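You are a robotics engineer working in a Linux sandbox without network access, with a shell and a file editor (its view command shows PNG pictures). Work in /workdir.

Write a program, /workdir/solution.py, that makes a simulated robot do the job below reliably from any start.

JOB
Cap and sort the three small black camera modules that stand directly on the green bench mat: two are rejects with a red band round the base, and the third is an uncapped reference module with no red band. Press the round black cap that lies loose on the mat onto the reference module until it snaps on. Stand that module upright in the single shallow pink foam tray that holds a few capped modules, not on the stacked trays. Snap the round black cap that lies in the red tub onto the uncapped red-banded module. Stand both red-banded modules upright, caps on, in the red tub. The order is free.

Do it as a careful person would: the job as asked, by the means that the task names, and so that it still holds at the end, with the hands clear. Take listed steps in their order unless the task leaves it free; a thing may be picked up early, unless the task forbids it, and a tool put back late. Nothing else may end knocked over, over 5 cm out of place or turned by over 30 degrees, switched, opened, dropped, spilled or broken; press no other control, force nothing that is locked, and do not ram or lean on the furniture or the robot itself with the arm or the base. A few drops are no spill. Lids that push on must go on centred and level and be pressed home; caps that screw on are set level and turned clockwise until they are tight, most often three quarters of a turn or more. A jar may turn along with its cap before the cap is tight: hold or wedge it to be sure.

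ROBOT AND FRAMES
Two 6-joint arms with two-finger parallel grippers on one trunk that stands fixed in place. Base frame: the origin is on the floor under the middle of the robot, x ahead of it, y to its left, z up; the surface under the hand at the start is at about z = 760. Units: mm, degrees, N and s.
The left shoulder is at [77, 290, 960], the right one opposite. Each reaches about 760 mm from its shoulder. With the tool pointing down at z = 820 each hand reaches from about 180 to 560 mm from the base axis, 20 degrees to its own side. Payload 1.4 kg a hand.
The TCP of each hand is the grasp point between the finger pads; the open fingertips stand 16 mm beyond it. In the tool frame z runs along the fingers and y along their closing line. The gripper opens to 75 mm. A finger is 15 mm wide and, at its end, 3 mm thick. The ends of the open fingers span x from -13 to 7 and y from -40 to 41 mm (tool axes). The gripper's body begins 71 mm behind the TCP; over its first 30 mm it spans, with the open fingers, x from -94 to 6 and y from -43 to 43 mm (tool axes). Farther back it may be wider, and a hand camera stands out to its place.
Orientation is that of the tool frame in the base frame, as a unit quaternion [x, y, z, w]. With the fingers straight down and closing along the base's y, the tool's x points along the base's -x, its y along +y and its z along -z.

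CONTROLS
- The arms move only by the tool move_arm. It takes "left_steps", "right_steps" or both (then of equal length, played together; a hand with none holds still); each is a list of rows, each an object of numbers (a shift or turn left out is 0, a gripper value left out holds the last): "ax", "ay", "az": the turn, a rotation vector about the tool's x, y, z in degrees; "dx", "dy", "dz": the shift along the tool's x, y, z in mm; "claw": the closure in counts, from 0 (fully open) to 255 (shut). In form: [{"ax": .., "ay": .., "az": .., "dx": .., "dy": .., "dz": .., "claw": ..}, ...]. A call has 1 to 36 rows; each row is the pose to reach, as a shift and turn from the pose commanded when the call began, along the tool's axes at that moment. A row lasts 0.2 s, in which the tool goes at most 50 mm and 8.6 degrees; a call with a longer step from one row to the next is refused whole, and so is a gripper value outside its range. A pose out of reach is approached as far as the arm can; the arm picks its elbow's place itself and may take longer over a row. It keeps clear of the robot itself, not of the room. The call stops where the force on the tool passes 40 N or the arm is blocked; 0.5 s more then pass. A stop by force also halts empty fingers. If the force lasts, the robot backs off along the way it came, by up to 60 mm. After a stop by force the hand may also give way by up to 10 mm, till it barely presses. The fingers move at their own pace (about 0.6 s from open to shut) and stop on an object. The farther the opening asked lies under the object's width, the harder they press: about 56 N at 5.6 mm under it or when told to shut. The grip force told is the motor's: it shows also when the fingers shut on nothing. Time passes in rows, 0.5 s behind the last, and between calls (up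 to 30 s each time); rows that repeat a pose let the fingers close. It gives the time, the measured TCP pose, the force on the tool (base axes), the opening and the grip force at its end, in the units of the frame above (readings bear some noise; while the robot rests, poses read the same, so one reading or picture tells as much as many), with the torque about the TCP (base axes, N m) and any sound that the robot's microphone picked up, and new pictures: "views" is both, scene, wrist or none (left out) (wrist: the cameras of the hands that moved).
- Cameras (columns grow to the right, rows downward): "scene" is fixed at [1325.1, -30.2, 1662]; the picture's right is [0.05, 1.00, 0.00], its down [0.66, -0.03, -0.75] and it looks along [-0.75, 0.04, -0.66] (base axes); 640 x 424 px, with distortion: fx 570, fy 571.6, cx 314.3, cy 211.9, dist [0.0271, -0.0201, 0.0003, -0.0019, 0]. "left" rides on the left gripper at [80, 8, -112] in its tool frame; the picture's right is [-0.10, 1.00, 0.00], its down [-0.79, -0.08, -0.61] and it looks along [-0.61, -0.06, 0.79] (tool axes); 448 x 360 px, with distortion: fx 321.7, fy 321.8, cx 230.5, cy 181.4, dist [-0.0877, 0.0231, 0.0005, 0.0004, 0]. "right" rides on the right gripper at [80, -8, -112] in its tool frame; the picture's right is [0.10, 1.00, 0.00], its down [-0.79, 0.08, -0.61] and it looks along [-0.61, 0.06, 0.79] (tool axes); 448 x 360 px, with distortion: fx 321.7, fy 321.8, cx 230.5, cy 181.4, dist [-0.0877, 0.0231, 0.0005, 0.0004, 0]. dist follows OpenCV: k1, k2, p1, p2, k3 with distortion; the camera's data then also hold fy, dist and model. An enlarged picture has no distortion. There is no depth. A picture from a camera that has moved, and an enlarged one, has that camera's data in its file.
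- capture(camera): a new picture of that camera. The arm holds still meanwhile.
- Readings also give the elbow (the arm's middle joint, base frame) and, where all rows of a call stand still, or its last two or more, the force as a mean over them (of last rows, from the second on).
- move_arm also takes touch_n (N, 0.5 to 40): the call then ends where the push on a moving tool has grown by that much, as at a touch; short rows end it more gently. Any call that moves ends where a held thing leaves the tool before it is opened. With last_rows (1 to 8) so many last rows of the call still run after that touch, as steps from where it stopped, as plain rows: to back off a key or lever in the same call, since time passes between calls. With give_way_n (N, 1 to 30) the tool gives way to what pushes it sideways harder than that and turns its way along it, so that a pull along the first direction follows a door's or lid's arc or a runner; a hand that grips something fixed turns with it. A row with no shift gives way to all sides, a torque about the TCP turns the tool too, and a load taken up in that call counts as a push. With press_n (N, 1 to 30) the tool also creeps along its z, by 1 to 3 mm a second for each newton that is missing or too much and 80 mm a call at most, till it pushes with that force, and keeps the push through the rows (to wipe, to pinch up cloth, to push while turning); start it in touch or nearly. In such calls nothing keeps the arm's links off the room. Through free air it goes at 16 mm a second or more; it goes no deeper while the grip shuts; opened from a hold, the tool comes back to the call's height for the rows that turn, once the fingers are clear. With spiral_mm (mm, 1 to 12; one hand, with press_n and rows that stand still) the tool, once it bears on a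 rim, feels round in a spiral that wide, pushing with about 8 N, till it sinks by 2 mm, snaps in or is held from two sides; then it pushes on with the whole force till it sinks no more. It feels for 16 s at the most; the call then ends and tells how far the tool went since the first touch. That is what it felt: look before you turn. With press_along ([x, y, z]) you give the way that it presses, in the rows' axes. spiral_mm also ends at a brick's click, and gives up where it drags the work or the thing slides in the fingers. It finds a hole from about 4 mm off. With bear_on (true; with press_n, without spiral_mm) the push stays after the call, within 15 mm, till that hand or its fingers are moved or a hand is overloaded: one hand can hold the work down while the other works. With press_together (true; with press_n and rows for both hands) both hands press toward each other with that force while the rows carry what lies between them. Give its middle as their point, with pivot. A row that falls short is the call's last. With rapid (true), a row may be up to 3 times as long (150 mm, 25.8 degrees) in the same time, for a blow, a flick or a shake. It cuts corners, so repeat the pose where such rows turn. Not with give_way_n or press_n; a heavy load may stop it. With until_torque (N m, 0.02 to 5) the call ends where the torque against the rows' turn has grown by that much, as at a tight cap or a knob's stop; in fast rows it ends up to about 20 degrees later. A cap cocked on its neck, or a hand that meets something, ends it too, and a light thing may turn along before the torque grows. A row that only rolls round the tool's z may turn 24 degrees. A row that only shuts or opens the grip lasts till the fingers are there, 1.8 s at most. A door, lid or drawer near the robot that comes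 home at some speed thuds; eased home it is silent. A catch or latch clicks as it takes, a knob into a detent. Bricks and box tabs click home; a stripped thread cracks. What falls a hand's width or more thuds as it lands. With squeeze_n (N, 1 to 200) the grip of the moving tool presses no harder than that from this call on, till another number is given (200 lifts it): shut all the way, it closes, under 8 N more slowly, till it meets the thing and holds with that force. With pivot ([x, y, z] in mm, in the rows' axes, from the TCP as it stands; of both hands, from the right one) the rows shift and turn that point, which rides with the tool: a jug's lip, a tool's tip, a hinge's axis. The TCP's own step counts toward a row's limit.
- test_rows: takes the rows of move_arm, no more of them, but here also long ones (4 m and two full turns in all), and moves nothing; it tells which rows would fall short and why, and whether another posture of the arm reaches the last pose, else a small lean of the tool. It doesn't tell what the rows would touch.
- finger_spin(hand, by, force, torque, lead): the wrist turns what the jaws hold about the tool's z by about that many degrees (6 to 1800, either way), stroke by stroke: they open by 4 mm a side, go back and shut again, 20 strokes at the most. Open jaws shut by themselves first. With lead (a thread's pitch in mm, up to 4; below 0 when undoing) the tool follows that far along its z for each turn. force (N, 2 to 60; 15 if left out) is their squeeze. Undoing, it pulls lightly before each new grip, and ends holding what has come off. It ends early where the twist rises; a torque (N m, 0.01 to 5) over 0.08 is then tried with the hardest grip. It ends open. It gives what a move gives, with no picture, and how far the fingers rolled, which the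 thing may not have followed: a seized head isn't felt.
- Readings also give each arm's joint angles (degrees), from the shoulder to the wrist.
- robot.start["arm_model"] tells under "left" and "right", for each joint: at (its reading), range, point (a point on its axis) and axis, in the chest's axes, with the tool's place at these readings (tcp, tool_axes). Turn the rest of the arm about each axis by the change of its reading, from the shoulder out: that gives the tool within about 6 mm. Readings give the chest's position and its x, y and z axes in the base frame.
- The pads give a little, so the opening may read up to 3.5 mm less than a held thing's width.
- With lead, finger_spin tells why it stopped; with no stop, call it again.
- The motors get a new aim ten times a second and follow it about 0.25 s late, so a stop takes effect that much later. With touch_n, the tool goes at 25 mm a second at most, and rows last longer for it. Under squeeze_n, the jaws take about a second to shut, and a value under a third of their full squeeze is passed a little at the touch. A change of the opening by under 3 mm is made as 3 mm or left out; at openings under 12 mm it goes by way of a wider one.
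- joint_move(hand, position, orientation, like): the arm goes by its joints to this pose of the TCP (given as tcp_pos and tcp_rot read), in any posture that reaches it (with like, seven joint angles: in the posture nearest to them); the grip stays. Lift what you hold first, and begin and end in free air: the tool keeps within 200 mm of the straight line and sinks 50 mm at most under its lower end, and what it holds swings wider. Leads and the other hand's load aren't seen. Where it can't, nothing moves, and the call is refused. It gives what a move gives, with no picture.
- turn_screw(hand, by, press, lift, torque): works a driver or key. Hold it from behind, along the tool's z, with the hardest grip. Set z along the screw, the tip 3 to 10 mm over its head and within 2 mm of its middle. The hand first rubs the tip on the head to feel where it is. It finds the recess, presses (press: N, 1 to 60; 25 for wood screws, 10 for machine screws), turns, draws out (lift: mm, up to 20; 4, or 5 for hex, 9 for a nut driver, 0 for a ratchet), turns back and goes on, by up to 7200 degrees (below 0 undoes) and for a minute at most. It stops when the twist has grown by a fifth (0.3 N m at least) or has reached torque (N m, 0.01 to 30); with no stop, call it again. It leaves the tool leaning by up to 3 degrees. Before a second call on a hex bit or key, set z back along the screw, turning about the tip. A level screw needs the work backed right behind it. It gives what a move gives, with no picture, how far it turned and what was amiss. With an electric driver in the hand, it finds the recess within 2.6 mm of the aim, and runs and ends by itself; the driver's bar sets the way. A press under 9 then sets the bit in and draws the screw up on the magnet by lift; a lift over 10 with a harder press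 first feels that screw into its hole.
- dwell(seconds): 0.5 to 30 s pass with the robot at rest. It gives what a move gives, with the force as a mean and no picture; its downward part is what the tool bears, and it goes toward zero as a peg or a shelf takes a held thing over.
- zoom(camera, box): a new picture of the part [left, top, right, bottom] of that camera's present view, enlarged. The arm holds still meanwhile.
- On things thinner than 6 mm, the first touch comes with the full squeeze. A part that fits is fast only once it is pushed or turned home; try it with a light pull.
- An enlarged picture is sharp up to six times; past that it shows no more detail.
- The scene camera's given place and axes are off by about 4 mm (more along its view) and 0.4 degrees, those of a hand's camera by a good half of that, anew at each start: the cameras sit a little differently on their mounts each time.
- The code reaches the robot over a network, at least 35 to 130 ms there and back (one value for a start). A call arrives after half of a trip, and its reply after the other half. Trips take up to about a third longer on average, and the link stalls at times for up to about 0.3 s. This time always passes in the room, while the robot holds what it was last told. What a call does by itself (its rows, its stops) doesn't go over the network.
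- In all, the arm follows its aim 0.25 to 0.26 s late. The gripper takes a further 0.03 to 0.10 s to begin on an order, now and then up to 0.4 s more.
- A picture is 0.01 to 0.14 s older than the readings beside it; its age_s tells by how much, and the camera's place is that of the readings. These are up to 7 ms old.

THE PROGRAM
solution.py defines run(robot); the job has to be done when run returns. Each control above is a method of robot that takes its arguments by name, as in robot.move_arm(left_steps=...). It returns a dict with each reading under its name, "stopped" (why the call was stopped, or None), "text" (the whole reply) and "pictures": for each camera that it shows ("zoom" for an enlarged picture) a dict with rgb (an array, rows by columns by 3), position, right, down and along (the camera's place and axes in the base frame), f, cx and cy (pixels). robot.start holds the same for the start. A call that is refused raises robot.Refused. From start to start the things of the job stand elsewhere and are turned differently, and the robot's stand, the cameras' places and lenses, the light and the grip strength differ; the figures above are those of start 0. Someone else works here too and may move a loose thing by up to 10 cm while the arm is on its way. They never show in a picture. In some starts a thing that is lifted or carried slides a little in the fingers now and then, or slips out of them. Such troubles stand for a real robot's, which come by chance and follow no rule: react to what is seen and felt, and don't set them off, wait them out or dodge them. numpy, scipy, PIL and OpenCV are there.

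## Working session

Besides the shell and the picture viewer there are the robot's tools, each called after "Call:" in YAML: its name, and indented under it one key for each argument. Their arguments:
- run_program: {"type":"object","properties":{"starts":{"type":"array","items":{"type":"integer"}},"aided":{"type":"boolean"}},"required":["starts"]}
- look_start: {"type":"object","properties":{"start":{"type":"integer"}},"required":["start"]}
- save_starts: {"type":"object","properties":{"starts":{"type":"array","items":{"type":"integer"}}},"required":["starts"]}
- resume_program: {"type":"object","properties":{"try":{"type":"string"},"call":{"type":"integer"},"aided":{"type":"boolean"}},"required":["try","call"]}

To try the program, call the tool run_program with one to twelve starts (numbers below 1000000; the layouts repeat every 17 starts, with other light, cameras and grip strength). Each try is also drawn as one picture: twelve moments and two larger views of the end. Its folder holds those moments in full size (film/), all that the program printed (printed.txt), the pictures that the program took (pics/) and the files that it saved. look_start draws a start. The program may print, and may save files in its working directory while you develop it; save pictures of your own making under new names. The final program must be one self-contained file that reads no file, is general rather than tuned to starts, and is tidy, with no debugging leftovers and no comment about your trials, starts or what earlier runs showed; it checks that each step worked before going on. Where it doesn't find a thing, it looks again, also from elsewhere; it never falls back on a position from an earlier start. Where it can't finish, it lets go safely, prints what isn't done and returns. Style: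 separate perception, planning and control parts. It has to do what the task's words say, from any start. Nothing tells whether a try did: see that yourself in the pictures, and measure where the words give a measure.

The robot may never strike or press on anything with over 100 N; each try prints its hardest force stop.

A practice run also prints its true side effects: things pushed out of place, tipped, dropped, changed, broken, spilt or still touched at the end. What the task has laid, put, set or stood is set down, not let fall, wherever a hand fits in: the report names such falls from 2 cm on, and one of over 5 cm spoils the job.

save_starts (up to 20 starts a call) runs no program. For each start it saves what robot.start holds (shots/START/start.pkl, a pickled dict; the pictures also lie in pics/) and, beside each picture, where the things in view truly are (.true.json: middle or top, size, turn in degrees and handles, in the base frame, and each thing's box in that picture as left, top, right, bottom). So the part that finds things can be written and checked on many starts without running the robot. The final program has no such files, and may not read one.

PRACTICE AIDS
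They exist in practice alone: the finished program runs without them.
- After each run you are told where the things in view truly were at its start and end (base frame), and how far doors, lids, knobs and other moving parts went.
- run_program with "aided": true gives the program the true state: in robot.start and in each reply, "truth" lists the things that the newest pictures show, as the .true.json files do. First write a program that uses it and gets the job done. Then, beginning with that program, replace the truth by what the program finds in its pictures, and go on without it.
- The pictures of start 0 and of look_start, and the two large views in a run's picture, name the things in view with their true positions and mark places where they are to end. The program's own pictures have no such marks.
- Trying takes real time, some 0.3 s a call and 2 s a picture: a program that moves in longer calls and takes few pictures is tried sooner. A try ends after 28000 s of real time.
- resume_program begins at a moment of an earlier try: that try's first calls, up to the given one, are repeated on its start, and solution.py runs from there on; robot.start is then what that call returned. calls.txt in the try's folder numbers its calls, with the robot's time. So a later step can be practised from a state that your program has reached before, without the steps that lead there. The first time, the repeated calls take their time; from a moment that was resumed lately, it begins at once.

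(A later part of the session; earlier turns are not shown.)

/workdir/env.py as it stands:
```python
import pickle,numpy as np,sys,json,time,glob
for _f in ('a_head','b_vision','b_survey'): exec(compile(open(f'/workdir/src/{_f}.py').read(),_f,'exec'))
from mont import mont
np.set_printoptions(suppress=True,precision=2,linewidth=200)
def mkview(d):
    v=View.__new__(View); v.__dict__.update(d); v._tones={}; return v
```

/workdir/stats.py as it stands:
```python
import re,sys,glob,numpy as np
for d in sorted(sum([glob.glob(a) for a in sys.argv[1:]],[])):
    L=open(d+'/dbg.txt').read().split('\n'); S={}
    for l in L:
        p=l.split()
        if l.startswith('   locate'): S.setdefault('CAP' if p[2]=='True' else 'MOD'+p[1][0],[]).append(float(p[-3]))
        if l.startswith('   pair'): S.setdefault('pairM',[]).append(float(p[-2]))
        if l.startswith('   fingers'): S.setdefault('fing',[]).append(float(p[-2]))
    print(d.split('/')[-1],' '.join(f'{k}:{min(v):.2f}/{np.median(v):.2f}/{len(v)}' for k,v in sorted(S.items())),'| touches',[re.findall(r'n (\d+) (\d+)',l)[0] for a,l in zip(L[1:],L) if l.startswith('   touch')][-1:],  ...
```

Call:
run_program:
  starts: [1,2,3,4,5,6,7,8,9,10,11,12]
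  aided: true

```text
start 1: the program ran to its end; ended at 209 s after 242 calls; force stops 0; side effects: none; picture: runs/013_start1/film.png
truly, at the start (base frame, mm): reference module middle [273.0, 91.0, 770.0], turned -166.0 degrees; foam work tray top [692.0, 108.0, 768.0], turned 93.0 degrees; red-banded reject module middle [379.0, -53.0, 770.0], turned -48.0 degrees; reject tub top [385.0, -256.0, 763.0], turned -150.0 degrees; red-banded reject module middle [300.0, -100.0, 770.0], turned -90.0 degrees; round cap middle [300.0, -100.0, 777.0], turned -90.0 degrees; round cap middle [360.0, 150.0, 766.0], turned -90.0 degrees; round cap middle [385.0, -256.0, 770.0], turned -150.0 degrees; reject tub middle [385.0, -256.0, 777.0], turned -150.0 degrees; round cap middle [480.0, -61.0, 785.0], turned -7.0 degrees; round cap middle [503.0, 108.0, 785.0], turned -17.0 degrees; round cap middle [466.0, 211.0, 785.0], turned 118.0 degrees; camera module middle [503.0, 108.0, 778.0], turned -17.0 degrees; camera module middle [466.0, 211.0, 778.0], turned 118.0 degrees; round cap middle [465.0, 238.0, 785.0], turned -27.0 degrees; oval cover middle [501.0, 170.0, 773.0], turned 101.0 degrees
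truly, at the end (base frame, mm): reference module middle [650.0, 120.0, 778.0], turned -139.0 degrees; foam work tray top [693.0, 108.0, 768.0], turned 93.0 degrees; red-banded reject module middle [371.0, -235.0, 774.0], turned -141.0 degrees; reject tub top [385.0, -256.0, 763.0], turned -150.0 degrees; red-banded reject module middle [377.0, -275.0, 774.0], turned -118.0 degrees; round cap middle [377.0, -275.0, 781.0], turned -118.0 degrees; round cap middle [371.0, -235.0, 781.0], turned 124.0 degrees; reject tub middle [385.0, -256.0, 777.0], turned -150.0 degrees; round cap middle [465.0, 238.0, 785.0], turned -27.0 degrees; round cap middle [481.0, 259.0, 785.0], turned -2.0 degrees; round cap middle [466.0, 211.0, 785.0], turned 118.0 degrees; camera module middle [481.0, 259.0, 778.0], turned -2.0 degrees; camera module middle [466.0, 211.0, 778.0], turned 118.0 degrees; round cap middle [491.0, 234.0, 785.0], turned 33.0 degrees; round cap middle [511.0, 260.0, 785.0], turned -37.0 degrees; round cap middle [520.0, 235.0, 785.0], turned 3.0 degrees
Done: the reference module stands in the foam tray and both rejects in the red tub.

start 2: the program ran to its end; ended at 197 s after 276 calls; force stops 0; side effects: none; picture: runs/013_start2/film.png
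truly, at the start (base frame, mm): reference module middle [325.0, -110.0, 770.0], turned 179.0 degrees; foam work tray top [641.0, 67.0, 768.0], turned -87.0 degrees; red-banded reject module middle [349.0, -29.0, 770.0], turned -38.0 degrees; reject tub top [305.0, -307.0, 763.0], turned 95.0 degrees; red-banded reject module middle [300.0, -150.0, 770.0], turned -90.0 degrees; round cap middle [300.0, -150.0, 777.0], turned -90.0 degrees; round cap middle [360.0, 100.0, 766.0], turned -90.0 degrees; round cap middle [305.0, -307.0, 770.0], turned 95.0 degrees; reject tub middle [305.0, -307.0, 777.0], turned 95.0 degrees; round cap middle [506.0, -90.0, 785.0], turned 83.0 degrees; camera module middle [506.0, -90.0, 778.0], turned 83.0 degrees; round cap middle [511.0, -55.0, 785.0], turned -147.0 degrees; camera module middle [511.0, -55.0, 778.0], turned -147.0 degrees; round cap middle [538.0, -91.0, 785.0], turned -137.0 degrees; camera module middle [538.0, -91.0, 778.0], turned -137.0 degrees; round cap middle [544.0, -45.0, 785.0], turned -142.0 degrees
truly, at the end (base frame, mm): reference module middle [325.0, -110.0, 770.0], turned 179.0 degrees; foam work tray top [641.0, 67.0, 768.0], turned -87.0 degrees; red-banded reject module middle [281.0, -311.0, 774.0], turned -77.0 degrees; reject tub top [305.0, -307.0, 763.0], turned 95.0 degrees; red-banded reject module middle [317.0, -306.0, 774.0], turned -130.0 degrees; round cap middle [281.0, -311.0, 781.0], turned 94.0 degrees; round cap middle [317.0, -306.0, 781.0], turned -130.0 degrees; reject tub middle [305.0, -307.0, 777.0], turned 95.0 degrees; round cap middle [360.0, 100.0, 766.0], turned -90.0 degrees; round cap middle [506.0, -90.0, 785.0], turned 83.0 degrees; camera module middle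 [506.0, -90.0, 778.0], turned 83.0 degrees; camera module middle [627.0, -320.0, 823.0], turned -87.0 degrees; camera module middle [626.0, -286.0, 823.0], turned -84.0 degrees; round cap middle [538.0, -91.0, 785.0], turned -137.0 degrees; camera module middle [627.0, -253.0, 823.0], turned -88.0 degrees; round cap middle [511.0, -55.0, 785.0], turned -147.0 degrees
Setback: a thing is not where it was seen
Setback: a thing is not where it was seen
Setback: a thing is not where it was seen
Setback: a thing is not where it was seen
Setback: a thing is not where it was seen
Setback: a thing is not where it was seen
Setback: a thing is not where it was seen
Not done: the reference module does not stand capped in the foam tray.

start 3: the program ran to its end; ended at 213 s after 256 calls; force stops 0; side effects: none; picture: runs/013_start3/film.png
truly, at the start (base frame, mm): reference module middle [283.0, -23.0, 770.0], turned -170.0 degrees; foam work tray top [700.0, 49.0, 768.0], turned -90.0 degrees; red-banded reject module middle [423.0, -175.0, 770.0], turned 143.0 degrees; reject tub top [432.0, -269.0, 763.0], turned 85.0 degrees; red-banded reject module middle [350.0, -150.0, 770.0], turned -90.0 degrees; round cap middle [410.0, 100.0, 766.0], turned -90.0 degrees; round cap middle [350.0, -150.0, 777.0], turned -90.0 degrees; round cap middle [432.0, -269.0, 770.0], turned 85.0 degrees; reject tub middle [432.0, -269.0, 777.0], turned 85.0 degrees; round cap middle [557.0, -101.0, 785.0], turned 80.0 degrees; round cap middle [564.0, -66.0, 785.0], turned -150.0 degrees; camera module middle [557.0, -101.0, 778.0], turned 80.0 degrees; camera module middle [564.0, -66.0, 778.0], turned -150.0 degrees; round cap middle [598.0, -58.0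, 785.0], turned -145.0 degrees; round cap middle [589.0, -103.0, 785.0], turned -140.0 degrees; camera module middle [598.0, -58.0, 778.0], turned -145.0 degrees
truly, at the end (base frame, mm): reference module middle [636.0, 134.0, 778.0], turned -131.0 degrees; foam work tray top [700.0, 49.0, 768.0], turned -90.0 degrees; red-banded reject module middle [407.0, -268.0, 774.0], turned 115.0 degrees; reject tub top [432.0, -269.0, 763.0], turned 85.0 degrees; red-banded reject module middle [446.0, -271.0, 774.0], turned -113.0 degrees; round cap middle [407.0, -268.0, 781.0], turned 79.0 degrees; reject tub middle [432.0, -269.0, 777.0], turned 85.0 degrees; round cap middle [446.0, -271.0, 781.0], turned -113.0 degrees; oval cover middle [577.0, -500.0, 769.0], turned -109.0 degrees; round cap middle [557.0, -101.0, 785.0], turned 80.0 degrees; camera module middle [557.0, -101.0, 778.0], turned 80.0 degrees; oval cover middle [577.0, -531.0, 769.0], turned -73.0 degrees; oval cover middle [577.0, -565.0, 769.0], turned -66.0 degrees; oval cover middle [614.0, -499.0, 769.0], turned -98.0 degrees; round cap middle [589.0, -103.0, 785.0], turned -140.0 degrees; round cap middle [564.0, -66.0, 785.0], turned -150.0 degrees
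Done: the reference module stands in the foam tray and both rejects in the red tub.

start 4: the program ran to its end; ended at 221 s after 247 calls; force stops 0; side effects: none; picture: runs/013_start4/film.png
truly, at the start (base frame, mm): reference module middle [239.0, -7.0, 770.0], turned 80.0 degrees; foam work tray top [601.0, 127.0, 768.0], turned -92.0 degrees; red-banded reject module middle [316.0, 43.0, 770.0], turned 163.0 degrees; reject tub top [339.0, -226.0, 763.0], turned 143.0 degrees; red-banded reject module middle [300.0, -100.0, 770.0], turned -90.0 degrees; round cap middle [300.0, -100.0, 777.0], turned -90.0 degrees; round cap middle [360.0, 150.0, 766.0], turned -90.0 degrees; round cap middle [339.0, -226.0, 770.0], turned 143.0 degrees; reject tub middle [339.0, -226.0, 777.0], turned 143.0 degrees; round cap middle [460.0, 17.0, 785.0], turned -152.0 degrees; round cap middle [452.0, -17.0, 785.0], turned 78.0 degrees; camera module middle [460.0, 17.0, 778.0], turned -152.0 degrees; camera module middle [452.0, -17.0, 778.0], turned 78.0 degrees; round cap middle [494.0, 24.0, 785.0], turned -147.0 degrees; round cap middle [484.0, -21.0, 785.0], turned -142.0 degrees; camera module middle [494.0, 24.0, 778.0], turned -147.0 degrees
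truly, at the end (base frame, mm): reference module middle [628.0, 112.0, 778.0], turned 121.0 degrees; foam work tray top [601.0, 127.0, 768.0], turned -92.0 degrees; red-banded reject module middle [320.0, -245.0, 774.0], turned 158.0 degrees; reject tub top [339.0, -226.0, 763.0], turned 143.0 degrees; red-banded reject module middle [349.0, -219.0, 774.0], turned -106.0 degrees; round cap middle [320.0, -245.0, 781.0], turned 141.0 degrees; reject tub middle [339.0, -226.0, 777.0], turned 143.0 degrees; round cap middle [349.0, -219.0, 781.0], turned -106.0 degrees; cover dish middle [545.0, -500.0, 768.0], turned -90.0 degrees; round cap middle [452.0, -17.0, 785.0], turned 78.0 degrees; camera module middle [626.0, -304.0, 823.0], turned -93.0 degrees; camera module middle [452.0, -17.0, 778.0], turned 78.0 degrees; round cap middle [460.0, 17.0, 785.0], turned -152.0 degrees; camera module middle [627.0, -270.0, 823.0], turned -87.0 degrees; camera module middle [460.0, 17.0, 778.0], turned -152.0 degrees; camera module middle [626.0, -236.0, 823.0], turned -84.0 degrees
Done: the reference module stands in the foam tray and both rejects in the red tub.

start 5: the program ran to its end; ended at 233 s after 324 calls; force stops 0; side effects: none; picture: runs/013_start5/film.png
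truly, at the start (base frame, mm): reference module middle [364.0, 20.0, 770.0], turned 140.0 degrees; foam work tray top [694.0, 113.0, 768.0], turned -93.0 degrees; red-banded reject module middle [371.0, 88.0, 770.0], turned 51.0 degrees; reject tub top [361.0, -204.0, 763.0], turned 33.0 degrees; red-banded reject module middle [300.0, -100.0, 770.0], turned -90.0 degrees; round cap middle [300.0, -100.0, 777.0], turned -90.0 degrees; round cap middle [360.0, 150.0, 766.0], turned -90.0 degrees; round cap middle [361.0, -204.0, 770.0], turned 33.0 degrees; reject tub middle [361.0, -204.0, 777.0], turned 33.0 degrees; round cap middle [544.0, -30.0, 785.0], turned 77.0 degrees; camera module middle [544.0, -30.0, 778.0], turned 77.0 degrees; round cap middle [552.0, 5.0, 785.0], turned -153.0 degrees; camera module middle [552.0, 5.0, 778.0], turned -153.0 degrees; round cap middle [575.0, -33.0, 785.0], turned -143.0 degrees; camera module middle [575.0, -33.0, 778.0], turned -143.0 degrees; camera module middle [628.0, -136.0, 823.0], turned -97.0 degrees
truly, at the end (base frame, mm): reference module middle [668.0, 152.0, 778.0], turned 172.0 degrees; foam work tray top [694.0, 113.0, 768.0], turned -93.0 degrees; red-banded reject module middle [343.0, -184.0, 774.0], turned -82.0 degrees; reject tub top [361.0, -204.0, 763.0], turned 33.0 degrees; red-banded reject module middle [356.0, -224.0, 774.0], turned -115.0 degrees; round cap middle [356.0, -224.0, 781.0], turned -114.0 degrees; round cap middle [343.0, -184.0, 781.0], turned -53.0 degrees; reject tub middle [361.0, -204.0, 777.0], turned 33.0 degrees; oval cover middle [527.0, -450.0, 769.0], turned -109.0 degrees; oval cover middle [527.0, -481.0, 769.0], turned -73.0 degrees; oval cover middle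 [527.0, -515.0, 769.0], turned -66.0 degrees; oval cover middle [564.0, -449.0, 769.0], turned -98.0 degrees; cover dish middle [545.0, -500.0, 768.0], turned -90.0 degrees; oval cover middle [564.0, -483.0, 769.0], turned -96.0 degrees; oval cover middle [527.0, -552.0, 769.0], turned -76.0 degrees; camera module middle [626.0, -304.0, 823.0], turned -93.0 degrees
Setback: a thing is not where it was seen
Done: the reference module stands in the foam tray and both rejects in the red tub.

start 6: the program ran to its end; ended at 258 s after 428 calls; force stops 0; side effects: none; picture: runs/013_start6/film.png
truly, at the start (base frame, mm): reference module middle [326.0, -1.0, 770.0], turned -1.0 degrees; foam work tray top [650.0, 99.0, 768.0], turned -90.0 degrees; red-banded reject module middle [365.0, 82.0, 770.0], turned -30.0 degrees; reject tub top [318.0, -222.0, 763.0], turned 96.0 degrees; red-banded reject module middle [300.0, -100.0, 770.0], turned -90.0 degrees; round cap middle [300.0, -100.0, 777.0], turned -90.0 degrees; round cap middle [318.0, -222.0, 770.0], turned 96.0 degrees; reject tub middle [318.0, -222.0, 777.0], turned 96.0 degrees; round cap middle [360.0, 150.0, 766.0], turned -90.0 degrees; round cap middle [507.0, -51.0, 785.0], turned 80.0 degrees; camera module middle [507.0, -51.0, 778.0], turned 80.0 degrees; round cap middle [514.0, -16.0, 785.0], turned -150.0 degrees; round cap middle [539.0, -53.0, 785.0], turned -140.0 degrees; camera module middle [514.0, -16.0, 778.0], turned -150.0 degrees; camera module middle [539.0, -53.0, 778.0], turned -140.0 degrees; round cap middle [548.0, -8.0, 785.0], turned -145.0 degrees
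truly, at the end (base frame, mm): reference module middle [643.0, 146.0, 778.0], turned 33.0 degrees; foam work tray top [650.0, 99.0, 768.0], turned -90.0 degrees; red-banded reject module middle [293.0, -225.0, 774.0], turned -91.0 degrees; reject tub top [318.0, -222.0, 763.0], turned 96.0 degrees; red-banded reject module middle [330.0, -222.0, 774.0], turned -111.0 degrees; round cap middle [293.0, -225.0, 781.0], turned 93.0 degrees; round cap middle [330.0, -222.0, 781.0], turned -113.0 degrees; reject tub middle [318.0, -222.0, 777.0], turned 96.0 degrees; oval cover middle [527.0, -450.0, 769.0], turned -109.0 degrees; oval cover middle [527.0, -481.0, 769.0], turned -73.0 degrees; oval cover middle [527.0, -515.0, 769.0], turned -66.0 degrees; oval cover middle [564.0, -449.0, 769.0], turned -98.0 degrees; cover dish middle [545.0, -500.0, 768.0], turned -90.0 degrees; oval cover middle [564.0, -483.0, 769.0], turned -96.0 degrees; oval cover middle [527.0, -552.0, 769.0], turned -76.0 degrees; camera module middle [626.0, -304.0, 823.0], turned -93.0 degrees
Done: the reference module stands in the foam tray and both rejects in the red tub.

start 7: the program ran to its end; ended at 338 s after 369 calls; force stops 0; side effects: none; picture: runs/013_start7/film.png
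truly, at the start (base frame, mm): reference module middle [320.0, 40.0, 770.0], turned -160.0 degrees; foam work tray top [650.0, 99.0, 768.0], turned -90.0 degrees; red-banded reject module middle [310.0, -39.0, 770.0], turned 133.0 degrees; reject tub top [363.0, -223.0, 763.0], turned -68.0 degrees; red-banded reject module middle [300.0, -100.0, 770.0], turned -90.0 degrees; round cap middle [300.0, -100.0, 777.0], turned -90.0 degrees; round cap middle [360.0, 150.0, 766.0], turned -90.0 degrees; round cap middle [363.0, -223.0, 770.0], turned -68.0 degrees; reject tub middle [363.0, -223.0, 777.0], turned -68.0 degrees; round cap middle [507.0, -51.0, 785.0], turned 80.0 degrees; camera module middle [507.0, -51.0, 778.0], turned 80.0 degrees; round cap middle [514.0, -16.0, 785.0], turned -150.0 degrees; camera module middle [514.0, -16.0, 778.0], turned -150.0 degrees; round cap middle [539.0, -53.0, 785.0], turned -140.0 degrees; camera module middle [539.0, -53.0, 778.0], turned -140.0 degrees; round cap middle [548.0, -8.0, 785.0], turned -145.0 degrees
truly, at the end (base frame, mm): reference module middle [648.0, 118.0, 778.0], turned -132.0 degrees; foam work tray top [650.0, 99.0, 768.0], turned -90.0 degrees; red-banded reject module middle [338.0, -234.0, 774.0], turned 104.0 degrees; reject tub top [363.0, -223.0, 763.0], turned -68.0 degrees; red-banded reject module middle [375.0, -221.0, 774.0], turned -114.0 degrees; round cap middle [338.0, -234.0, 781.0], turned -63.0 degrees; round cap middle [375.0, -221.0, 781.0], turned -115.0 degrees; reject tub middle [363.0, -223.0, 777.0], turned -68.0 degrees; oval cover middle [527.0, -450.0, 769.0], turned -109.0 degrees; oval cover middle [527.0, -481.0, 769.0], turned -73.0 degrees; oval cover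 middle [527.0, -515.0, 769.0], turned -66.0 degrees; oval cover middle [564.0, -449.0, 769.0], turned -98.0 degrees; cover dish middle [545.0, -500.0, 768.0], turned -90.0 degrees; oval cover middle [564.0, -483.0, 769.0], turned -96.0 degrees; oval cover middle [527.0, -552.0, 769.0], turned -76.0 degrees; camera module middle [626.0, -304.0, 823.0], turned -93.0 degrees
Setback: a thing has been moved
Setback: a thing has been moved
Done: the reference module stands in the foam tray and both rejects in the red tub.

start 8: the program ran to its end; ended at 248 s after 293 calls; force stops 0; side effects: none; picture: runs/013_start8/film.png
truly, at the start (base frame, mm): reference module middle [364.0, 91.0, 770.0], turned 176.0 degrees; foam work tray top [700.0, 99.0, 768.0], turned -90.0 degrees; red-banded reject module middle [377.0, -44.0, 770.0], turned 177.0 degrees; reject tub top [416.0, -287.0, 763.0], turned 59.0 degrees; red-banded reject module middle [350.0, -100.0, 770.0], turned -90.0 degrees; round cap middle [350.0, -100.0, 777.0], turned -90.0 degrees; round cap middle [416.0, -287.0, 770.0], turned 59.0 degrees; reject tub middle [416.0, -287.0, 777.0], turned 59.0 degrees; round cap middle [557.0, -51.0, 785.0], turned 80.0 degrees; round cap middle [589.0, -53.0, 785.0], turned -140.0 degrees; round cap middle [564.0, -16.0, 785.0], turned -150.0 degrees; camera module middle [589.0, -53.0, 778.0], turned -140.0 degrees; camera module middle [564.0, -16.0, 778.0], turned -150.0 degrees; camera module middle [676.0, -236.0, 823.0], turned -84.0 degrees; camera module middle [677.0, -203.0, 823.0], turned -88.0 degrees; camera module middle [677.0, -270.0, 823.0], turned -87.0 degrees
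truly, at the end (base frame, mm): reference module middle [650.0, 205.0, 778.0], turned -158.0 degrees; foam work tray top [700.0, 99.0, 768.0], turned -90.0 degrees; red-banded reject module middle [393.0, -274.0, 774.0], turned 107.0 degrees; reject tub top [416.0, -287.0, 763.0], turned 59.0 degrees; red-banded reject module middle [423.0, -297.0, 774.0], turned -131.0 degrees; round cap middle [393.0, -274.0, 781.0], turned 61.0 degrees; round cap middle [423.0, -297.0, 781.0], turned -131.0 degrees; reject tub middle [416.0, -287.0, 777.0], turned 59.0 degrees; oval cover middle [577.0, -450.0, 769.0], turned -109.0 degrees; oval cover middle [577.0, -481.0, 769.0], turned -73.0 degrees; oval cover middle [577.0, -515.0, 769.0], turned -66.0 degrees; oval cover middle [614.0, -449.0, 769.0], turned -98.0 degrees; cover dish middle [595.0, -500.0, 768.0], turned -90.0 degrees; oval cover middle [577.0, -552.0, 769.0], turned -76.0 degrees; oval cover middle [614.0, -483.0, 769.0], turned -96.0 degrees
Setback: a thing has been moved
Setback: a thing has been moved
Done: the reference module stands in the foam tray and both rejects in the red tub.

start 9: the program ran to its end; ended at 181 s after 217 calls; force stops 0; side effects: none; picture: runs/013_start9/film.png
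truly, at the start (base frame, mm): reference module middle [378.0, 150.0, 770.0], turned 46.0 degrees; foam work tray top [650.0, 49.0, 768.0], turned -90.0 degrees; red-banded reject module middle [277.0, -36.0, 770.0], turned 33.0 degrees; reject tub top [297.0, -245.0, 763.0], turned 122.0 degrees; red-banded reject module middle [300.0, -150.0, 770.0], turned -90.0 degrees; round cap middle [300.0, -150.0, 777.0], turned -90.0 degrees; round cap middle [297.0, -245.0, 770.0], turned 122.0 degrees; reject tub middle [297.0, -245.0, 777.0], turned 122.0 degrees; round cap middle [507.0, -101.0, 785.0], turned 80.0 degrees; camera module middle [507.0, -101.0, 778.0], turned 80.0 degrees; round cap middle [514.0, -66.0, 785.0], turned -150.0 degrees; camera module middle [514.0, -66.0, 778.0], turned -150.0 degrees; round cap middle [539.0, -103.0, 785.0], turned -140.0 degrees; camera module middle [539.0, -103.0, 778.0], turned -140.0 degrees; round cap middle [548.0, -58.0, 785.0], turned -145.0 degrees; round cap middle [360.0, 100.0, 766.0], turned -90.0 degrees
truly, at the end (base frame, mm): reference module middle [640.0, 99.0, 778.0], turned 51.0 degrees; foam work tray top [650.0, 49.0, 768.0], turned -90.0 degrees; red-banded reject module middle [274.0, -259.0, 774.0], turned 10.0 degrees; reject tub top [297.0, -245.0, 763.0], turned 122.0 degrees; red-banded reject module middle [307.0, -236.0, 774.0], turned -152.0 degrees; round cap middle [274.0, -259.0, 781.0], turned 120.0 degrees; round cap middle [305.0, -237.0, 781.0], turned -162.0 degrees; reject tub middle [297.0, -245.0, 777.0], turned 122.0 degrees; oval cover middle [527.0, -500.0, 769.0], turned -109.0 degrees; round cap middle [507.0, -101.0, 785.0], turned 80.0 degrees; camera module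 middle [507.0, -101.0, 778.0], turned 80.0 degrees; oval cover middle [527.0, -531.0, 769.0], turned -73.0 degrees; oval cover middle [564.0, -499.0, 769.0], turned -98.0 degrees; round cap middle [539.0, -103.0, 785.0], turned -140.0 degrees; oval cover middle [527.0, -565.0, 769.0], turned -66.0 degrees; camera module middle [627.0, -320.0, 823.0], turned -87.0 degrees
Done: the reference module stands in the foam tray and both rejects in the red tub.

start 10: the program ran to its end; ended at 89 s after 111 calls; force stops 0; side effects: none; picture: runs/013_start10/film.png
truly, at the start (base frame, mm): reference module middle [244.0, -1.0, 770.0], turned -77.0 degrees; foam work tray top [665.0, 129.0, 768.0], turned -92.0 degrees; red-banded reject module middle [346.0, -32.0, 770.0], turned 139.0 degrees; reject tub top [356.0, -242.0, 763.0], turned -122.0 degrees; red-banded reject module middle [300.0, -100.0, 770.0], turned -90.0 degrees; round cap middle [300.0, -100.0, 777.0], turned -90.0 degrees; round cap middle [360.0, 150.0, 766.0], turned -90.0 degrees; round cap middle [356.0, -242.0, 770.0], turned -122.0 degrees; reject tub middle [356.0, -242.0, 777.0], turned -122.0 degrees; round cap middle [526.0, 17.0, 785.0], turned -152.0 degrees; camera module middle [526.0, 17.0, 778.0], turned -152.0 degrees; round cap middle [518.0, -18.0, 785.0], turned 78.0 degrees; camera module middle [518.0, -18.0, 778.0], turned 78.0 degrees; round cap middle [560.0, 24.0, 785.0], turned -147.0 degrees; camera module middle [560.0, 24.0, 778.0], turned -147.0 degrees; round cap middle [550.0, -20.0, 785.0], turned -142.0 degrees
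truly, at the end (base frame, mm): reference module middle [272.0, -39.0, 770.0], turned -76.0 degrees; foam work tray top [665.0, 129.0, 768.0], turned -92.0 degrees; red-banded reject module middle [346.0, -32.0, 770.0], turned 139.0 degrees; reject tub top [356.0, -242.0, 763.0], turned -122.0 degrees; red-banded reject module middle [300.0, -100.0, 770.0], turned -90.0 degrees; round cap middle [272.0, -39.0, 777.0], turned -121.0 degrees; round cap middle [300.0, -100.0, 777.0], turned -90.0 degrees; round cap middle [356.0, -242.0, 770.0], turned -122.0 degrees; reject tub middle [356.0, -242.0, 777.0], turned -122.0 degrees; round cap middle [518.0, -18.0, 785.0], turned 78.0 degrees; camera module middle [518.0, -18.0, 778.0], turned 78.0 degrees; round cap middle [526.0, 17.0, 785.0], turned -152.0 degrees; camera module middle [526.0, 17.0, 778.0], turned -152.0 degrees; round cap middle [550.0, -20.0, 785.0], turned -142.0 degrees; camera module middle [550.0, -20.0, 778.0], turned -142.0 degrees; round cap middle [560.0, 24.0, 785.0], turned -147.0 degrees
Setback: the left arm stopped short: out of reach
Setback: it found no way there; nothing moved
Setback: it found no way there; nothing moved
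Setback: it found no way there; nothing moved
Setback: it found no way there; nothing moved
Setback: it found no way there; nothing moved
Setback: it found no way there; nothing moved
Setback: it found no way there; nothing moved
Setback: it found no way there; nothing moved
Setback: it found no way there; nothing moved
Setback: it found no way there; nothing moved
Setback: it found no way there; nothing moved
Setback: it found no way there; nothing moved
Setback: it found no way there; nothing moved
Setback: it found no way there; nothing moved
Setback: it found no way there; nothing moved
Not done: the reference module does not stand capped in the foam tray.
Not done: the two rejects do not both stand capped in the red tub.

start 11: the program ran to its end; ended at 177 s after 216 calls; force stops 0; side effects: none; picture: runs/013_start11/film.png
truly, at the start (base frame, mm): reference module middle [257.0, 50.0, 770.0], turned -102.0 degrees; foam work tray top [650.0, 99.0, 768.0], turned -90.0 degrees; red-banded reject module middle [231.0, -75.0, 770.0], turned 120.0 degrees; reject tub top [295.0, -250.0, 763.0], turned -81.0 degrees; red-banded reject module middle [300.0, -100.0, 770.0], turned -90.0 degrees; round cap middle [300.0, -100.0, 777.0], turned -90.0 degrees; round cap middle [295.0, -250.0, 770.0], turned -81.0 degrees; reject tub middle [295.0, -250.0, 777.0], turned -81.0 degrees; round cap middle [360.0, 150.0, 766.0], turned -90.0 degrees; round cap middle [507.0, -51.0, 785.0], turned 80.0 degrees; camera module middle [507.0, -51.0, 778.0], turned 80.0 degrees; round cap middle [514.0, -16.0, 785.0], turned -150.0 degrees; camera module middle [514.0, -16.0, 778.0], turned -150.0 degrees; round cap middle [539.0, -53.0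, 785.0], turned -140.0 degrees; camera module middle [539.0, -53.0, 778.0], turned -140.0 degrees; round cap middle [548.0, -8.0, 785.0], turned -145.0 degrees
truly, at the end (base frame, mm): reference module middle [658.0, 135.0, 778.0], turned -65.0 degrees; foam work tray top [650.0, 99.0, 768.0], turned -90.0 degrees; red-banded reject module middle [270.0, -258.0, 774.0], turned 76.0 degrees; reject tub top [295.0, -250.0, 763.0], turned -81.0 degrees; red-banded reject module middle [305.0, -248.0, 774.0], turned -119.0 degrees; round cap middle [270.0, -258.0, 781.0], turned -82.0 degrees; round cap middle [305.0, -248.0, 781.0], turned -119.0 degrees; reject tub middle [295.0, -250.0, 777.0], turned -81.0 degrees; oval cover middle [527.0, -450.0, 769.0], turned -109.0 degrees; oval cover middle [527.0, -481.0, 769.0], turned -73.0 degrees; oval cover middle [527.0, -515.0, 769.0], turned -66.0 degrees; oval cover middle [564.0, -449.0, 769.0], turned -98.0 degrees; cover dish middle [545.0, -500.0, 768.0], turned -90.0 degrees; oval cover middle [564.0, -483.0, 769.0], turned -96.0 degrees; oval cover middle [527.0, -552.0, 769.0], turned -76.0 degrees; camera module middle [626.0, -304.0, 823.0], turned -93.0 degrees
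Done: the reference module stands in the foam tray and both rejects in the red tub.

start 12: the program ran to its end; ended at 299 s after 339 calls; force stops 0; side effects: none; picture: runs/013_start12/film.png
truly, at the start (base frame, mm): reference module middle [327.0, 98.0, 770.0], turned -118.0 degrees; foam work tray top [650.0, 149.0, 768.0], turned -90.0 degrees; red-banded reject module middle [381.0, -25.0, 770.0], turned -28.0 degrees; reject tub top [306.0, -191.0, 763.0], turned -152.0 degrees; red-banded reject module middle [300.0, -50.0, 770.0], turned -90.0 degrees; round cap middle [300.0, -50.0, 777.0], turned -90.0 degrees; round cap middle [360.0, 200.0, 766.0], turned -90.0 degrees; round cap middle [306.0, -191.0, 770.0], turned -152.0 degrees; reject tub middle [306.0, -191.0, 777.0], turned -152.0 degrees; round cap middle [507.0, -1.0, 785.0], turned 80.0 degrees; camera module middle [507.0, -1.0, 778.0], turned 80.0 degrees; round cap middle [514.0, 34.0, 785.0], turned -150.0 degrees; camera module middle [514.0, 34.0, 778.0], turned -150.0 degrees; round cap middle [539.0, -3.0, 785.0], turned -140.0 degrees; camera module middle [539.0, -3.0, 778.0], turned -140.0 degrees; round cap middle [548.0, 42.0, 785.0], turned -145.0 degrees
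truly, at the end (base frame, mm): reference module middle [652.0, 164.0, 778.0], turned -96.0 degrees; foam work tray top [650.0, 149.0, 768.0], turned -90.0 degrees; red-banded reject module middle [292.0, -198.0, 774.0], turned -44.0 degrees; reject tub top [306.0, -191.0, 763.0], turned -152.0 degrees; red-banded reject module middle [312.0, -175.0, 774.0], turned -110.0 degrees; round cap middle [292.0, -198.0, 781.0], turned -153.0 degrees; reject tub middle [306.0, -191.0, 777.0], turned -152.0 degrees; round cap middle [312.0, -175.0, 781.0], turned -109.0 degrees; oval cover middle [527.0, -400.0, 769.0], turned -109.0 degrees; oval cover middle [527.0, -431.0, 769.0], turned -73.0 degrees; oval cover middle [527.0, -465.0, 769.0], turned -66.0 degrees; cover dish middle [545.0, -450.0, 768.0], turned -90.0 degrees; oval cover middle [564.0, -399.0, 769.0], turned -98.0 degrees; oval cover middle [527.0, -502.0, 769.0], turned -76.0 degrees; oval cover middle [564.0, -433.0, 769.0], turned -96.0 degrees; oval cover middle [564.0, -469.0, 769.0], turned -83.0 degrees
Setback: the cap does not snap on
Done: the reference module stands in the foam tray and both rejects in the red tub.
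```

```bash
cd /workdir; python stats.py 'runs/013_*' | cut -c1-230; echo; grep -v "  mv " runs/013_start9/dbg.txt | tail -22 | cut -c1-190
```

```text
013_start1 CAP:0.42/0.51/34 MODr:0.35/0.41/3 MODw:0.42/0.42/2 fing:0.65/0.81/3 pairM:0.45/0.49/3 | touches [('7', '2')] 3 press ['1', '4', '7', '10', '13', '1', '4', '7', '10', '13']
013_start10 CAP:0.43/0.47/9 MODw:0.33/0.35/2 fing:0.82/0.82/1 pairM:0.38/0.39/5 | touches [('11', '5')] 5 press ['1', '4', '7', '10']
013_start11 CAP:0.50/0.60/32 MODr:0.52/0.52/2 MODw:0.58/0.58/2 fing:0.76/0.80/2 pairM:0.57/0.58/3 | touches [('3', '1')] 3 press ['1', '4', '7', '10', '13', '1', '4', '7', '10']
013_start12 CAP:0.48/0.61/45 MODr:0.35/0.51/3 MODw:0.53/0.54/8 fing:0.71/0.77/2 pairM:0.53/0.58/13 | touches [('4', '1')] 13 press ['1', '4', '7', '1', '4', '7', '1', '4', '7', '10', '13', '16', '19', '22', '25', '1', '4', '7', '1
013_start2 CAP:0.52/0.56/16 MODr:0.51/0.53/2 MODw:0.07/0.44/21 fing:0.75/0.75/1 pairM:0.58/0.59/2 | touches [('3', '2')] 2 press ['1', '4', '7', '10', '13']
013_start3 CAP:0.49/0.56/33 MODr:0.39/0.46/2 MODw:0.51/0.52/2 fing:0.66/0.71/2 pairM:0.54/0.56/6 | touches [('12', '5')] 6 press ['1', '4', '7', '10', '1', '4', '7', '10', '13', '16']
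013_start4 CAP:0.37/0.51/35 MODr:0.41/0.42/2 MODw:0.60/0.60/2 fing:0.79/0.79/2 pairM:0.49/0.62/6 | touches [('6', '1')] 6 press ['1', '4', '7', '10', '1', '4', '7', '10', '13', '16']
013_start5 CAP:0.48/0.61/32 MODr:0.08/0.58/12 MODw:0.62/0.62/2 fing:0.65/0.72/3 pairM:0.64/0.66/2 | touches [('3', '1')] 2 press ['1', '4', '7', '10', '13', '16', '1', '4', '7', '10', '13']
013_start6 CAP:0.48/0.62/32 MODr:0.47/0.59/9 MODw:0.53/0.53/2 fing:0.75/0.79/2 pairM:0.55/0.65/4 | touches [('9', '3')] 4 press ['1', '4', '7', '10', '13', '16', '1', '4', '7', '10', '13', '16']
013_start7 CAP:0.47/0.60/43 MODr:0.51/0.52/2 MODw:0.34/0.60/3 fing:0.73/0.79/2 pairM:0.57/0.64/16 | touches [('18', '6')] 16 press ['1', '4', '7', '10', '13', '16', '1', '4', '7', '10']
013_start8 CAP:0.40/0.51/40 MODr:0.37/0.42/3 MODw:0.35/0.46/3 fing:0.71/0.80/2 pairM:0.50/0.53/9 | touches [('12', '7')] 9 press ['1', '4', '7', '10', '1', '4', '7']
013_start9 CAP:0.43/0.54/32 MODr:0.39/0.40/2 MODw:0.65/0.66/2 fing:0.68/0.77/2 pairM:0.47/0.56/2 | touches [('2', '1')] 2 press ['1', '4', '7', '10', '13', '16', '19', '22', '25', '28', '31', '34', '1', '4', '7']

   locate red True [ 300.36 -149.6   792.23] off [0.31 0.52 0.78] tilt [ 0.4  -0.21] 0.48 red 171
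   hold [ 0.18 -0.2  25.37] [ 0.01 -0.01 -1.  ] 24.1
   tub [ 0. -2. -3.] -1.17 0.81 174
   offset [ -0.08 -10.28   1.03] lean [ 1.32  0.83 -0.02]
   bare [ 307.5  -238.98  765.03] 149 1.0 176
   locate red True [ 321.42 -234.26  803.81] off [ 0.04  0.13 -0.12] tilt [0.15 0.17] 0.52 red 177
   hold [ 0.1  -0.08 25.5 ] [ 0. -0. -1.] 24.1
   locate red True [ 307.86 -238.63  777.69] off [-0.19  0.32  0.19] tilt [ 0.07 -0.01] 0.52 red 179
   hold [ 0.2   0.28 25.31] [ 0.   -0.01 -1.  ] 24.1
   down at [ 0.67  1.44 -0.23] [0.19 0.02]
   !! 169.0 ['heard: snap'] None
   locate red True [ 305.66 -236.88  765.35] off [-2.51  0.65  0.56] tilt [0.5  0.51] 0.53 red 184
survey [ 296.5 -235.5  760. ] 32.73 0.68 [678.5  64.5 760. ] 0.0 0.56 []
   tub [-1.  0.  0.] -1.17 0.78 191
   offset [ -1.08 -10.28   2.03] lean [ 1.32  0.83 -0.02]
   inside [ 278.2  -257.41  766.03] [-4.12 -1.2  10.97] 0.44 [1.18 0.36] 193
   inside band [78.41 10.65  8.02] [129.75  58.71  59.79] 0.58
   inside [ 308.64 -236.03  766.03] [-3.78 -1.83 11.08] 0.43 [1.19 1.88] 194
   inside band [61.31 10.12  9.89] [132.21  55.25  56.77] 0.52
   round [ 296.5 -235.5  760. ] [([274.0, -259.0, 766.0], ('red', True)), ([305.0, -238.0, 766.0], ('red', True))]
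survey [ 296.5 -236.5  760. ] 31.56 0.68 [678.5  64.5 760. ] 0.0 0.56 []
   shows [ 4.88 -6.19 17.15] 0.4 200
```

```bash
cd /workdir && grep -B7 -A3 '169.0 .*snap' runs/013_start9/dbg.txt | cut -c1-170; echo; grep -E -B1 "touch|press|!!" runs/013_start9/dbg.txt | head -14 | cut -c1-170; echo; for s in 1 3 4 5 6 7 8 9 10 11 12; do echo $s $(grep -c snap runs/013_start$s/dbg.txt); done | paste -sd' '; python showrec.py runs/013_start9 179,184,194 3
```

```text
   hold [ 0.1  -0.08 25.5 ] [ 0. -0. -1.] 24.1
    mv r 164.9 [ 307.6 -238.7  802.5] err [ 0.6 -0.1  0.5] [0.2 0.2 0. ] F [-0.4  2.1  1.6] w 24.1
   locate red True [ 307.86 -238.63  777.69] off [-0.19  0.32  0.19] tilt [ 0.07 -0.01] 0.52 red 179
   hold [ 0.2   0.28 25.31] [ 0.   -0.01 -1.  ] 24.1
    mv r 166.6 [ 307.7 -239.1  785.8] err [0.8 1.5 4.3] [-0.   0.2  0.2] F [1.3 0.1 4.7] w 24.1
   down at [ 0.67  1.44 -0.23] [0.19 0.02]
    mv r 167.3 [ 308.5 -237.6  790.4] err [-0.2 -0.5  0.1] [0. 0. 0.] F [ 2.5  0.4 -0.5] w 24.1
   !! 169.0 ['heard: snap'] None
    mv r 170.2 [ 307.9 -238.2  820.6] err [ 0.7  0.1 -0.1] [-0.1  0.1  0. ] F [ 0.  -0.4 -2.4] w 35.3
   locate red True [ 305.66 -236.88  765.35] off [-2.51  0.65  0.56] tilt [0.5  0.51] 0.53 red 184
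    mv r 172.5 [ 229.8 -329.9  930. ] err [-0.8 -0.3  0.9] [ 0.1 -0.4  0.3] F [ 0.2  0.6 -3.1] w 35.3

    mv l 33.9 [377.2 147.9 792.1] err [ 1.  -0.7 -0.7] [-0.  -0.2 -0. ] F [-0.8 -0.3  1.8] w 23.0
   touch [ 0.69 -0.96 -4.69] n 4 1
--
    mv l 35.6 [377.7 148.1 786.3] err [ 0.3 -0.   1.5] [-0.  -0.1  0. ] F [-3.4  2.1  2.8] w 23.0
   press 1 [ 0.07 -0.26 11.11] [-3.4  2.1  2.8]
    mv l 36.5 [377.7 148.1 786.3] err [0.2 0.1 1.1] [-0.1  0.1 -0.3] F [-1.4  1.2  6.8] w 23.0
   press 4 [-0.07 -0.18 10.71] [-1.4  1.2  6.8]
    mv l 37.5 [377.7 148.1 786.3] err [-0.   0.1  0.8] [-0.  -0.1  0. ] F [ 3.6 -0.7 11.3] w 23.0
   press 7 [-0.23 -0.16 10.41] [ 3.6 -0.7 11.3]
    mv l 38.4 [377.7 148.1 786.3] err [-0.3 -0.4  0.6] [-0.  -0.1 -0.1] F [ 0.7 -0.3 12.2] w 23.0
   press 10 [-0.53 -0.66 10.21] [ 0.7 -0.3 12.2]
    mv l 39.4 [377.7 148.1 786.3] err [0.4 0.8 0.1] [0.  0.  0.2] F [-0.9  0.9 14. ] w 23.0
   press 13 [0.14 0.55 9.71] [-0.9  0.9 14. ]
    mv l 40.3 [377.7 148.1 786.3] err [-0.1 -0.3 -1. ] [-0.1  0.  -0.2] F [ 1.7 -1.1 17.1] w 23.0

1 2 3 2 4 2 5 2 6 2 7 2 8 2 9 3 10 1 11 2 12 6
```

View /tmp/v.png

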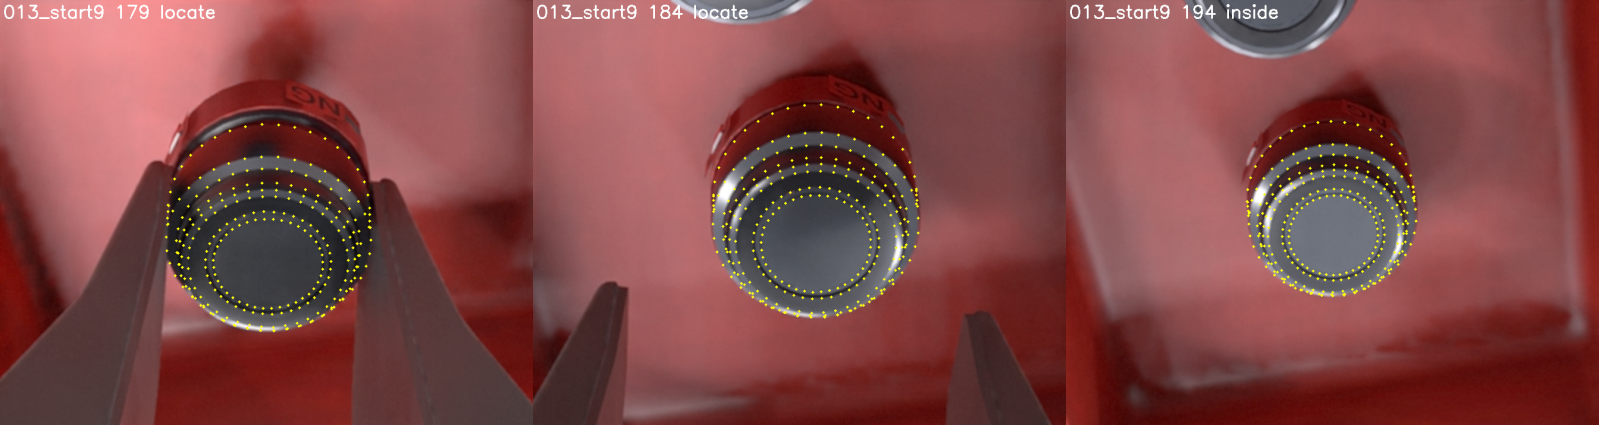

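```bash
cd /workdir && grep -E "touch|press|!!|locate red|locate white True" runs/013_start9/dbg.txt | head -24 | cut -c1-150; echo ======; grep -E "touch|press|!!|SETB|locate white True|pair" runs/013_start12/dbg.txt | head -64 | cut -c1-150
```

```text
   touch [ 0.69 -0.96 -4.69] n 4 1
   press 1 [ 0.07 -0.26 11.11] [-3.4  2.1  2.8]
   press 4 [-0.07 -0.18 10.71] [-1.4  1.2  6.8]
   press 7 [-0.23 -0.16 10.41] [ 3.6 -0.7 11.3]
   press 10 [-0.53 -0.66 10.21] [ 0.7 -0.3 12.2]
   press 13 [0.14 0.55 9.71] [-0.9  0.9 14. ]
   press 16 [-0.37 -0.58  8.61] [ 1.7 -1.1 17.1]
   press 19 [-0.23 -0.06  8.61] [ 1.4 -1.6 17.6]
   press 22 [-0.44 -0.49  8.11] [-1.6  2.3 21.9]
   press 25 [-0.24 -0.29  7.91] [-0.7  1.1 23.7]
   press 28 [-0.34 -0.59  7.71] [-1.   1.  25.2]
   press 31 [-0.19  0.02  7.41] [-1.   0.3 26.9]
   press 34 [-2.89  0.62  6.31] [ 2.7 -0.8 28.9]
   !! 47.2 ['heard: snap'] None
   locate white True [373.48 150.01 792.88] off [0.41 0.1  0.4 ] tilt [ 0.13 -0.06] 0.56 white 50
   locate white True [396.97  41.06 806.16] off [-0.37  0.39 -0.32] tilt [-0.14  0.08] 0.65 white 54
   locate white True [385.53  48.68 773.86] off [-0.34 -0.19  0.  ] tilt [ 0.15 -0.11] 0.63 white 56
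   locate white True [385.04  48.43 763.53] off [-0.24  0.87  1.27] tilt [ 0.37 -0.01] 0.59 white 61
   locate white True [388.06  50.06 763.02] off [-0.81  1.22  1.09] tilt [-1.63 -1.75] 0.67 white 72
   locate white True [385.74  48.07 763.23] off [-0.19  0.31  0.12] tilt [ 0.13 -0.23] 0.67 white 74
   locate white True [385.6   46.79 763.02] off [-0.27 -1.05 -0.21] tilt [-0.23  0.24] 0.56 white 76
   locate white True [387.11  47.63 791.98] off [ 0.61 -0.5   0.28] tilt [-0.17  0.14] 0.52 None 79
   locate white True [636.24 101.36 802.71] off [ 0.07  0.35 -1.11] tilt [ 0.36 -0.22] 0.48 red 83
   locate white True [637.13  98.78 785.23] off [-0.1  -0.02  1.08] tilt [-0.12 -0.09] 0.51 red 85
======
   pair [ 0.78  0.16 23.68] moved [ 0.01 -0.23 -0.41] tilt [-0.21  0.1 ] 0.72 0.58 30
   touch [ 1.93 -0.17 -0.42] n 3 1
   pair [ 1.87 -0.01 19.35] moved [-0.18  0.07 -0.34] tilt [0.08 0.08] 0.68 0.63 34
   touch [-0.59  0.09 -0.52] n 5 2
   pair [-0.57 -0.   19.08] moved [ 0.04 -0.38 -0.45] tilt [-0.64  0.62] 0.68 0.57 38
   touch [-1.78 -0.69 -5.35] n 6 3
   press 1 [-1.67  0.82 11.05] [ 1.6 -0.5  5.5]
   press 4 [-2.06  0.44 10.64] [ 1.3 -0.8  6.6]
   !! 45.9 ['heard: snap'] None
   press 7 [-1.83  0.84  9.74] [-0.9  1.5  8.6]
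   !! 46.9 ['heard: pop'] None
   locate white True [321.63  89.75 792.15] off [0.09 0.13 0.2 ] tilt [-0.03  0.17] 0.65 None 47
   pair [ 1.12  3.39 23.67] moved [-2.1  -1.8  -0.45] tilt [-0.09  0.33] 0.7 0.61 55
   touch [ 0.24 -0.51 -0.76] n 3 1
   pair [ 0.35 -0.22 19.42] moved [ 0.08 -0.25 -1.  ] tilt [ 0.1  -0.23] 0.68 0.54 59
   touch [ 1.46  0.18 -0.18] n 5 2
   pair [ 1.31  0.21 19.46] moved [ 0.37 -0.36 -0.47] tilt [-0.34  0.13] 0.69 0.61 63
   touch [-0.05 -0.63 -0.68] n 6 3
   pair [-0.23 -0.8  19.19] moved [ 0.11  0.01 -0.01] tilt [-0.49  0.88] 0.69 0.58 66
   touch [-2.99  0.17 -6.93] n 7 4
   press 1 [-2.59  1.59 11.58] [-0.9  1.9  4.6]
   press 4 [-2.58  1.42 11.17] [-1.7  3.5  7.5]
   !! 75.8 ['heard: snap'] None
   press 7 [-2.59  1.29 10.18] [ 0.2 -0.3  9.2]
   !! 76.8 ['heard: pop'] None
   locate white True [319.96  91.66 793.05] off [ 0.38  0.27 -0.47] tilt [-0.14  0.05] 0.64 None 75
   pair [-0.07  3.08 23.58] moved [-1.53 -2.14 -0.61] tilt [ 0.06 -0.04] 0.69 0.59 83
   touch [ 0.39 -0.48 -0.92] n 3 1
   pair [ 0.26 -0.12 19.55] moved [-0.27 -0.21 -1.15] tilt [ 0.27 -0.51] 0.68 0.53 87
   touch [-1.08 -0.32 -4.62] n 4 2
   press 1 [-1.23  0.63 11.48] [ 1.9 -1.9  4.9]
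   press 4 [-0.72  1.36 10.08] [ 0.3 -1.   7. ]
   press 7 [-1.28  0.58  9.88] [-3.1  2.   8.1]
   press 10 [-1.53  0.93  9.38] [-1.1  1.8 12.5]
   press 13 [-1.06  1.24  9.28] [-1.4  0.7 14.4]
   press 16 [-1.78  0.58  8.98] [-2.8  2.  15.9]
   press 19 [-1.58  0.98  8.48] [ 0.6  0.2 19.2]
   press 22 [-1.93  0.33  8.18] [ 2.4 -0.6 20.6]
   !! 102.3 ['heard: snap'] None
   press 25 [-1.24  1.7   8.08] [ 2.  -1.9 22.3]
   !! 103.5 ['heard: pop'] None
   locate white True [315.43  93.27 792.8 ] off [0.42 0.2  0.29] tilt [0.14 0.44] 0.66 None 102
SETBACK the cap does not snap on
   pair [ 0.15  2.02 24.34] moved [-1.71 -2.11 -0.83] tilt [-0.07 -0.03] 0.68 0.56 140
   touch [-0.71 -0.59 -0.88] n 2 1
   pair [-1.13 -0.18 19.4 ] moved [ 0.33 -0.39 -0.8 ] tilt [-0.1   0.24] 0.68 0.57 143
   touch [ 1.18  0.46 -0.3 ] n 3 2
   pair [ 1.21 -0.02 19.49] moved [ 0.17  0.09 -0.31] tilt [-0.02 -0.17] 0.67 0.59 146
   touch [-0.62 -0.66 -3.26] n 5 3
   press 1 [-1.17  0.12 11.34] [-0.6  0.4  4.1]
   press 4 [-1.13  0.27 10.94] [-2.7  2.5  6.7]
   !! 153.9 ['heard: snap'] None
   press 7 [-1.17 -0.18  9.74] [-0.4  1.7  9.2]
   locate white True [313.37  94.98 790.16] off [ 0.66  0.44 -0.14] tilt [-0.04 -0.06] 0.61 white 156
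   locate white True [392.62  41.9  806.5 ] off [-0.32 -0.42  0.13] tilt [0.03 0.13] 0.61 white 160
   locate white True [381.97  52.3  773.13] off [-0.34  0.41 -0.07] tilt [-0.03  0.01] 0.63 white 162
   locate white True [380.05  52.8  761.65] off [0.09 0.44 1.72] tilt [0.34 0.09] 0.57 white 168
   locate white True [381.17  52.3  768.01] off [-5.45  5.2   6.67] tilt [-1.03 -0.69] 0.65 white 179
   locate white True [379.51  51.37 767.62] off [-0.39 -0.08 -0.41] tilt [ 0.15 -0.1 ] 0.64 white 181
   locate white True [379.32  50.71 767.31] off [-0.33 -0.56 -0.31] tilt [-0.33  0.24] 0.54 white 183
   locate white True [379.23  51.18 795.99] off [ 0.54 -1.14  1.13] tilt [0.02 0.18] 0.53 white 186
   locate white True [650.51 163.44 809.29] off [ 0.12  0.   -0.2 ] tilt [0.34 0.05] 0.48 red 190
   locate white True [649.22 159.61 786.78] off [-0.31 -0.33 -0.88] tilt [ 0.09 -0.06] 0.51 red 192
   locate white True [653.65 162.27 777.44] off [0.85 1.34 3.06] tilt [-0.21 -1.63] 0.59 red 197
```

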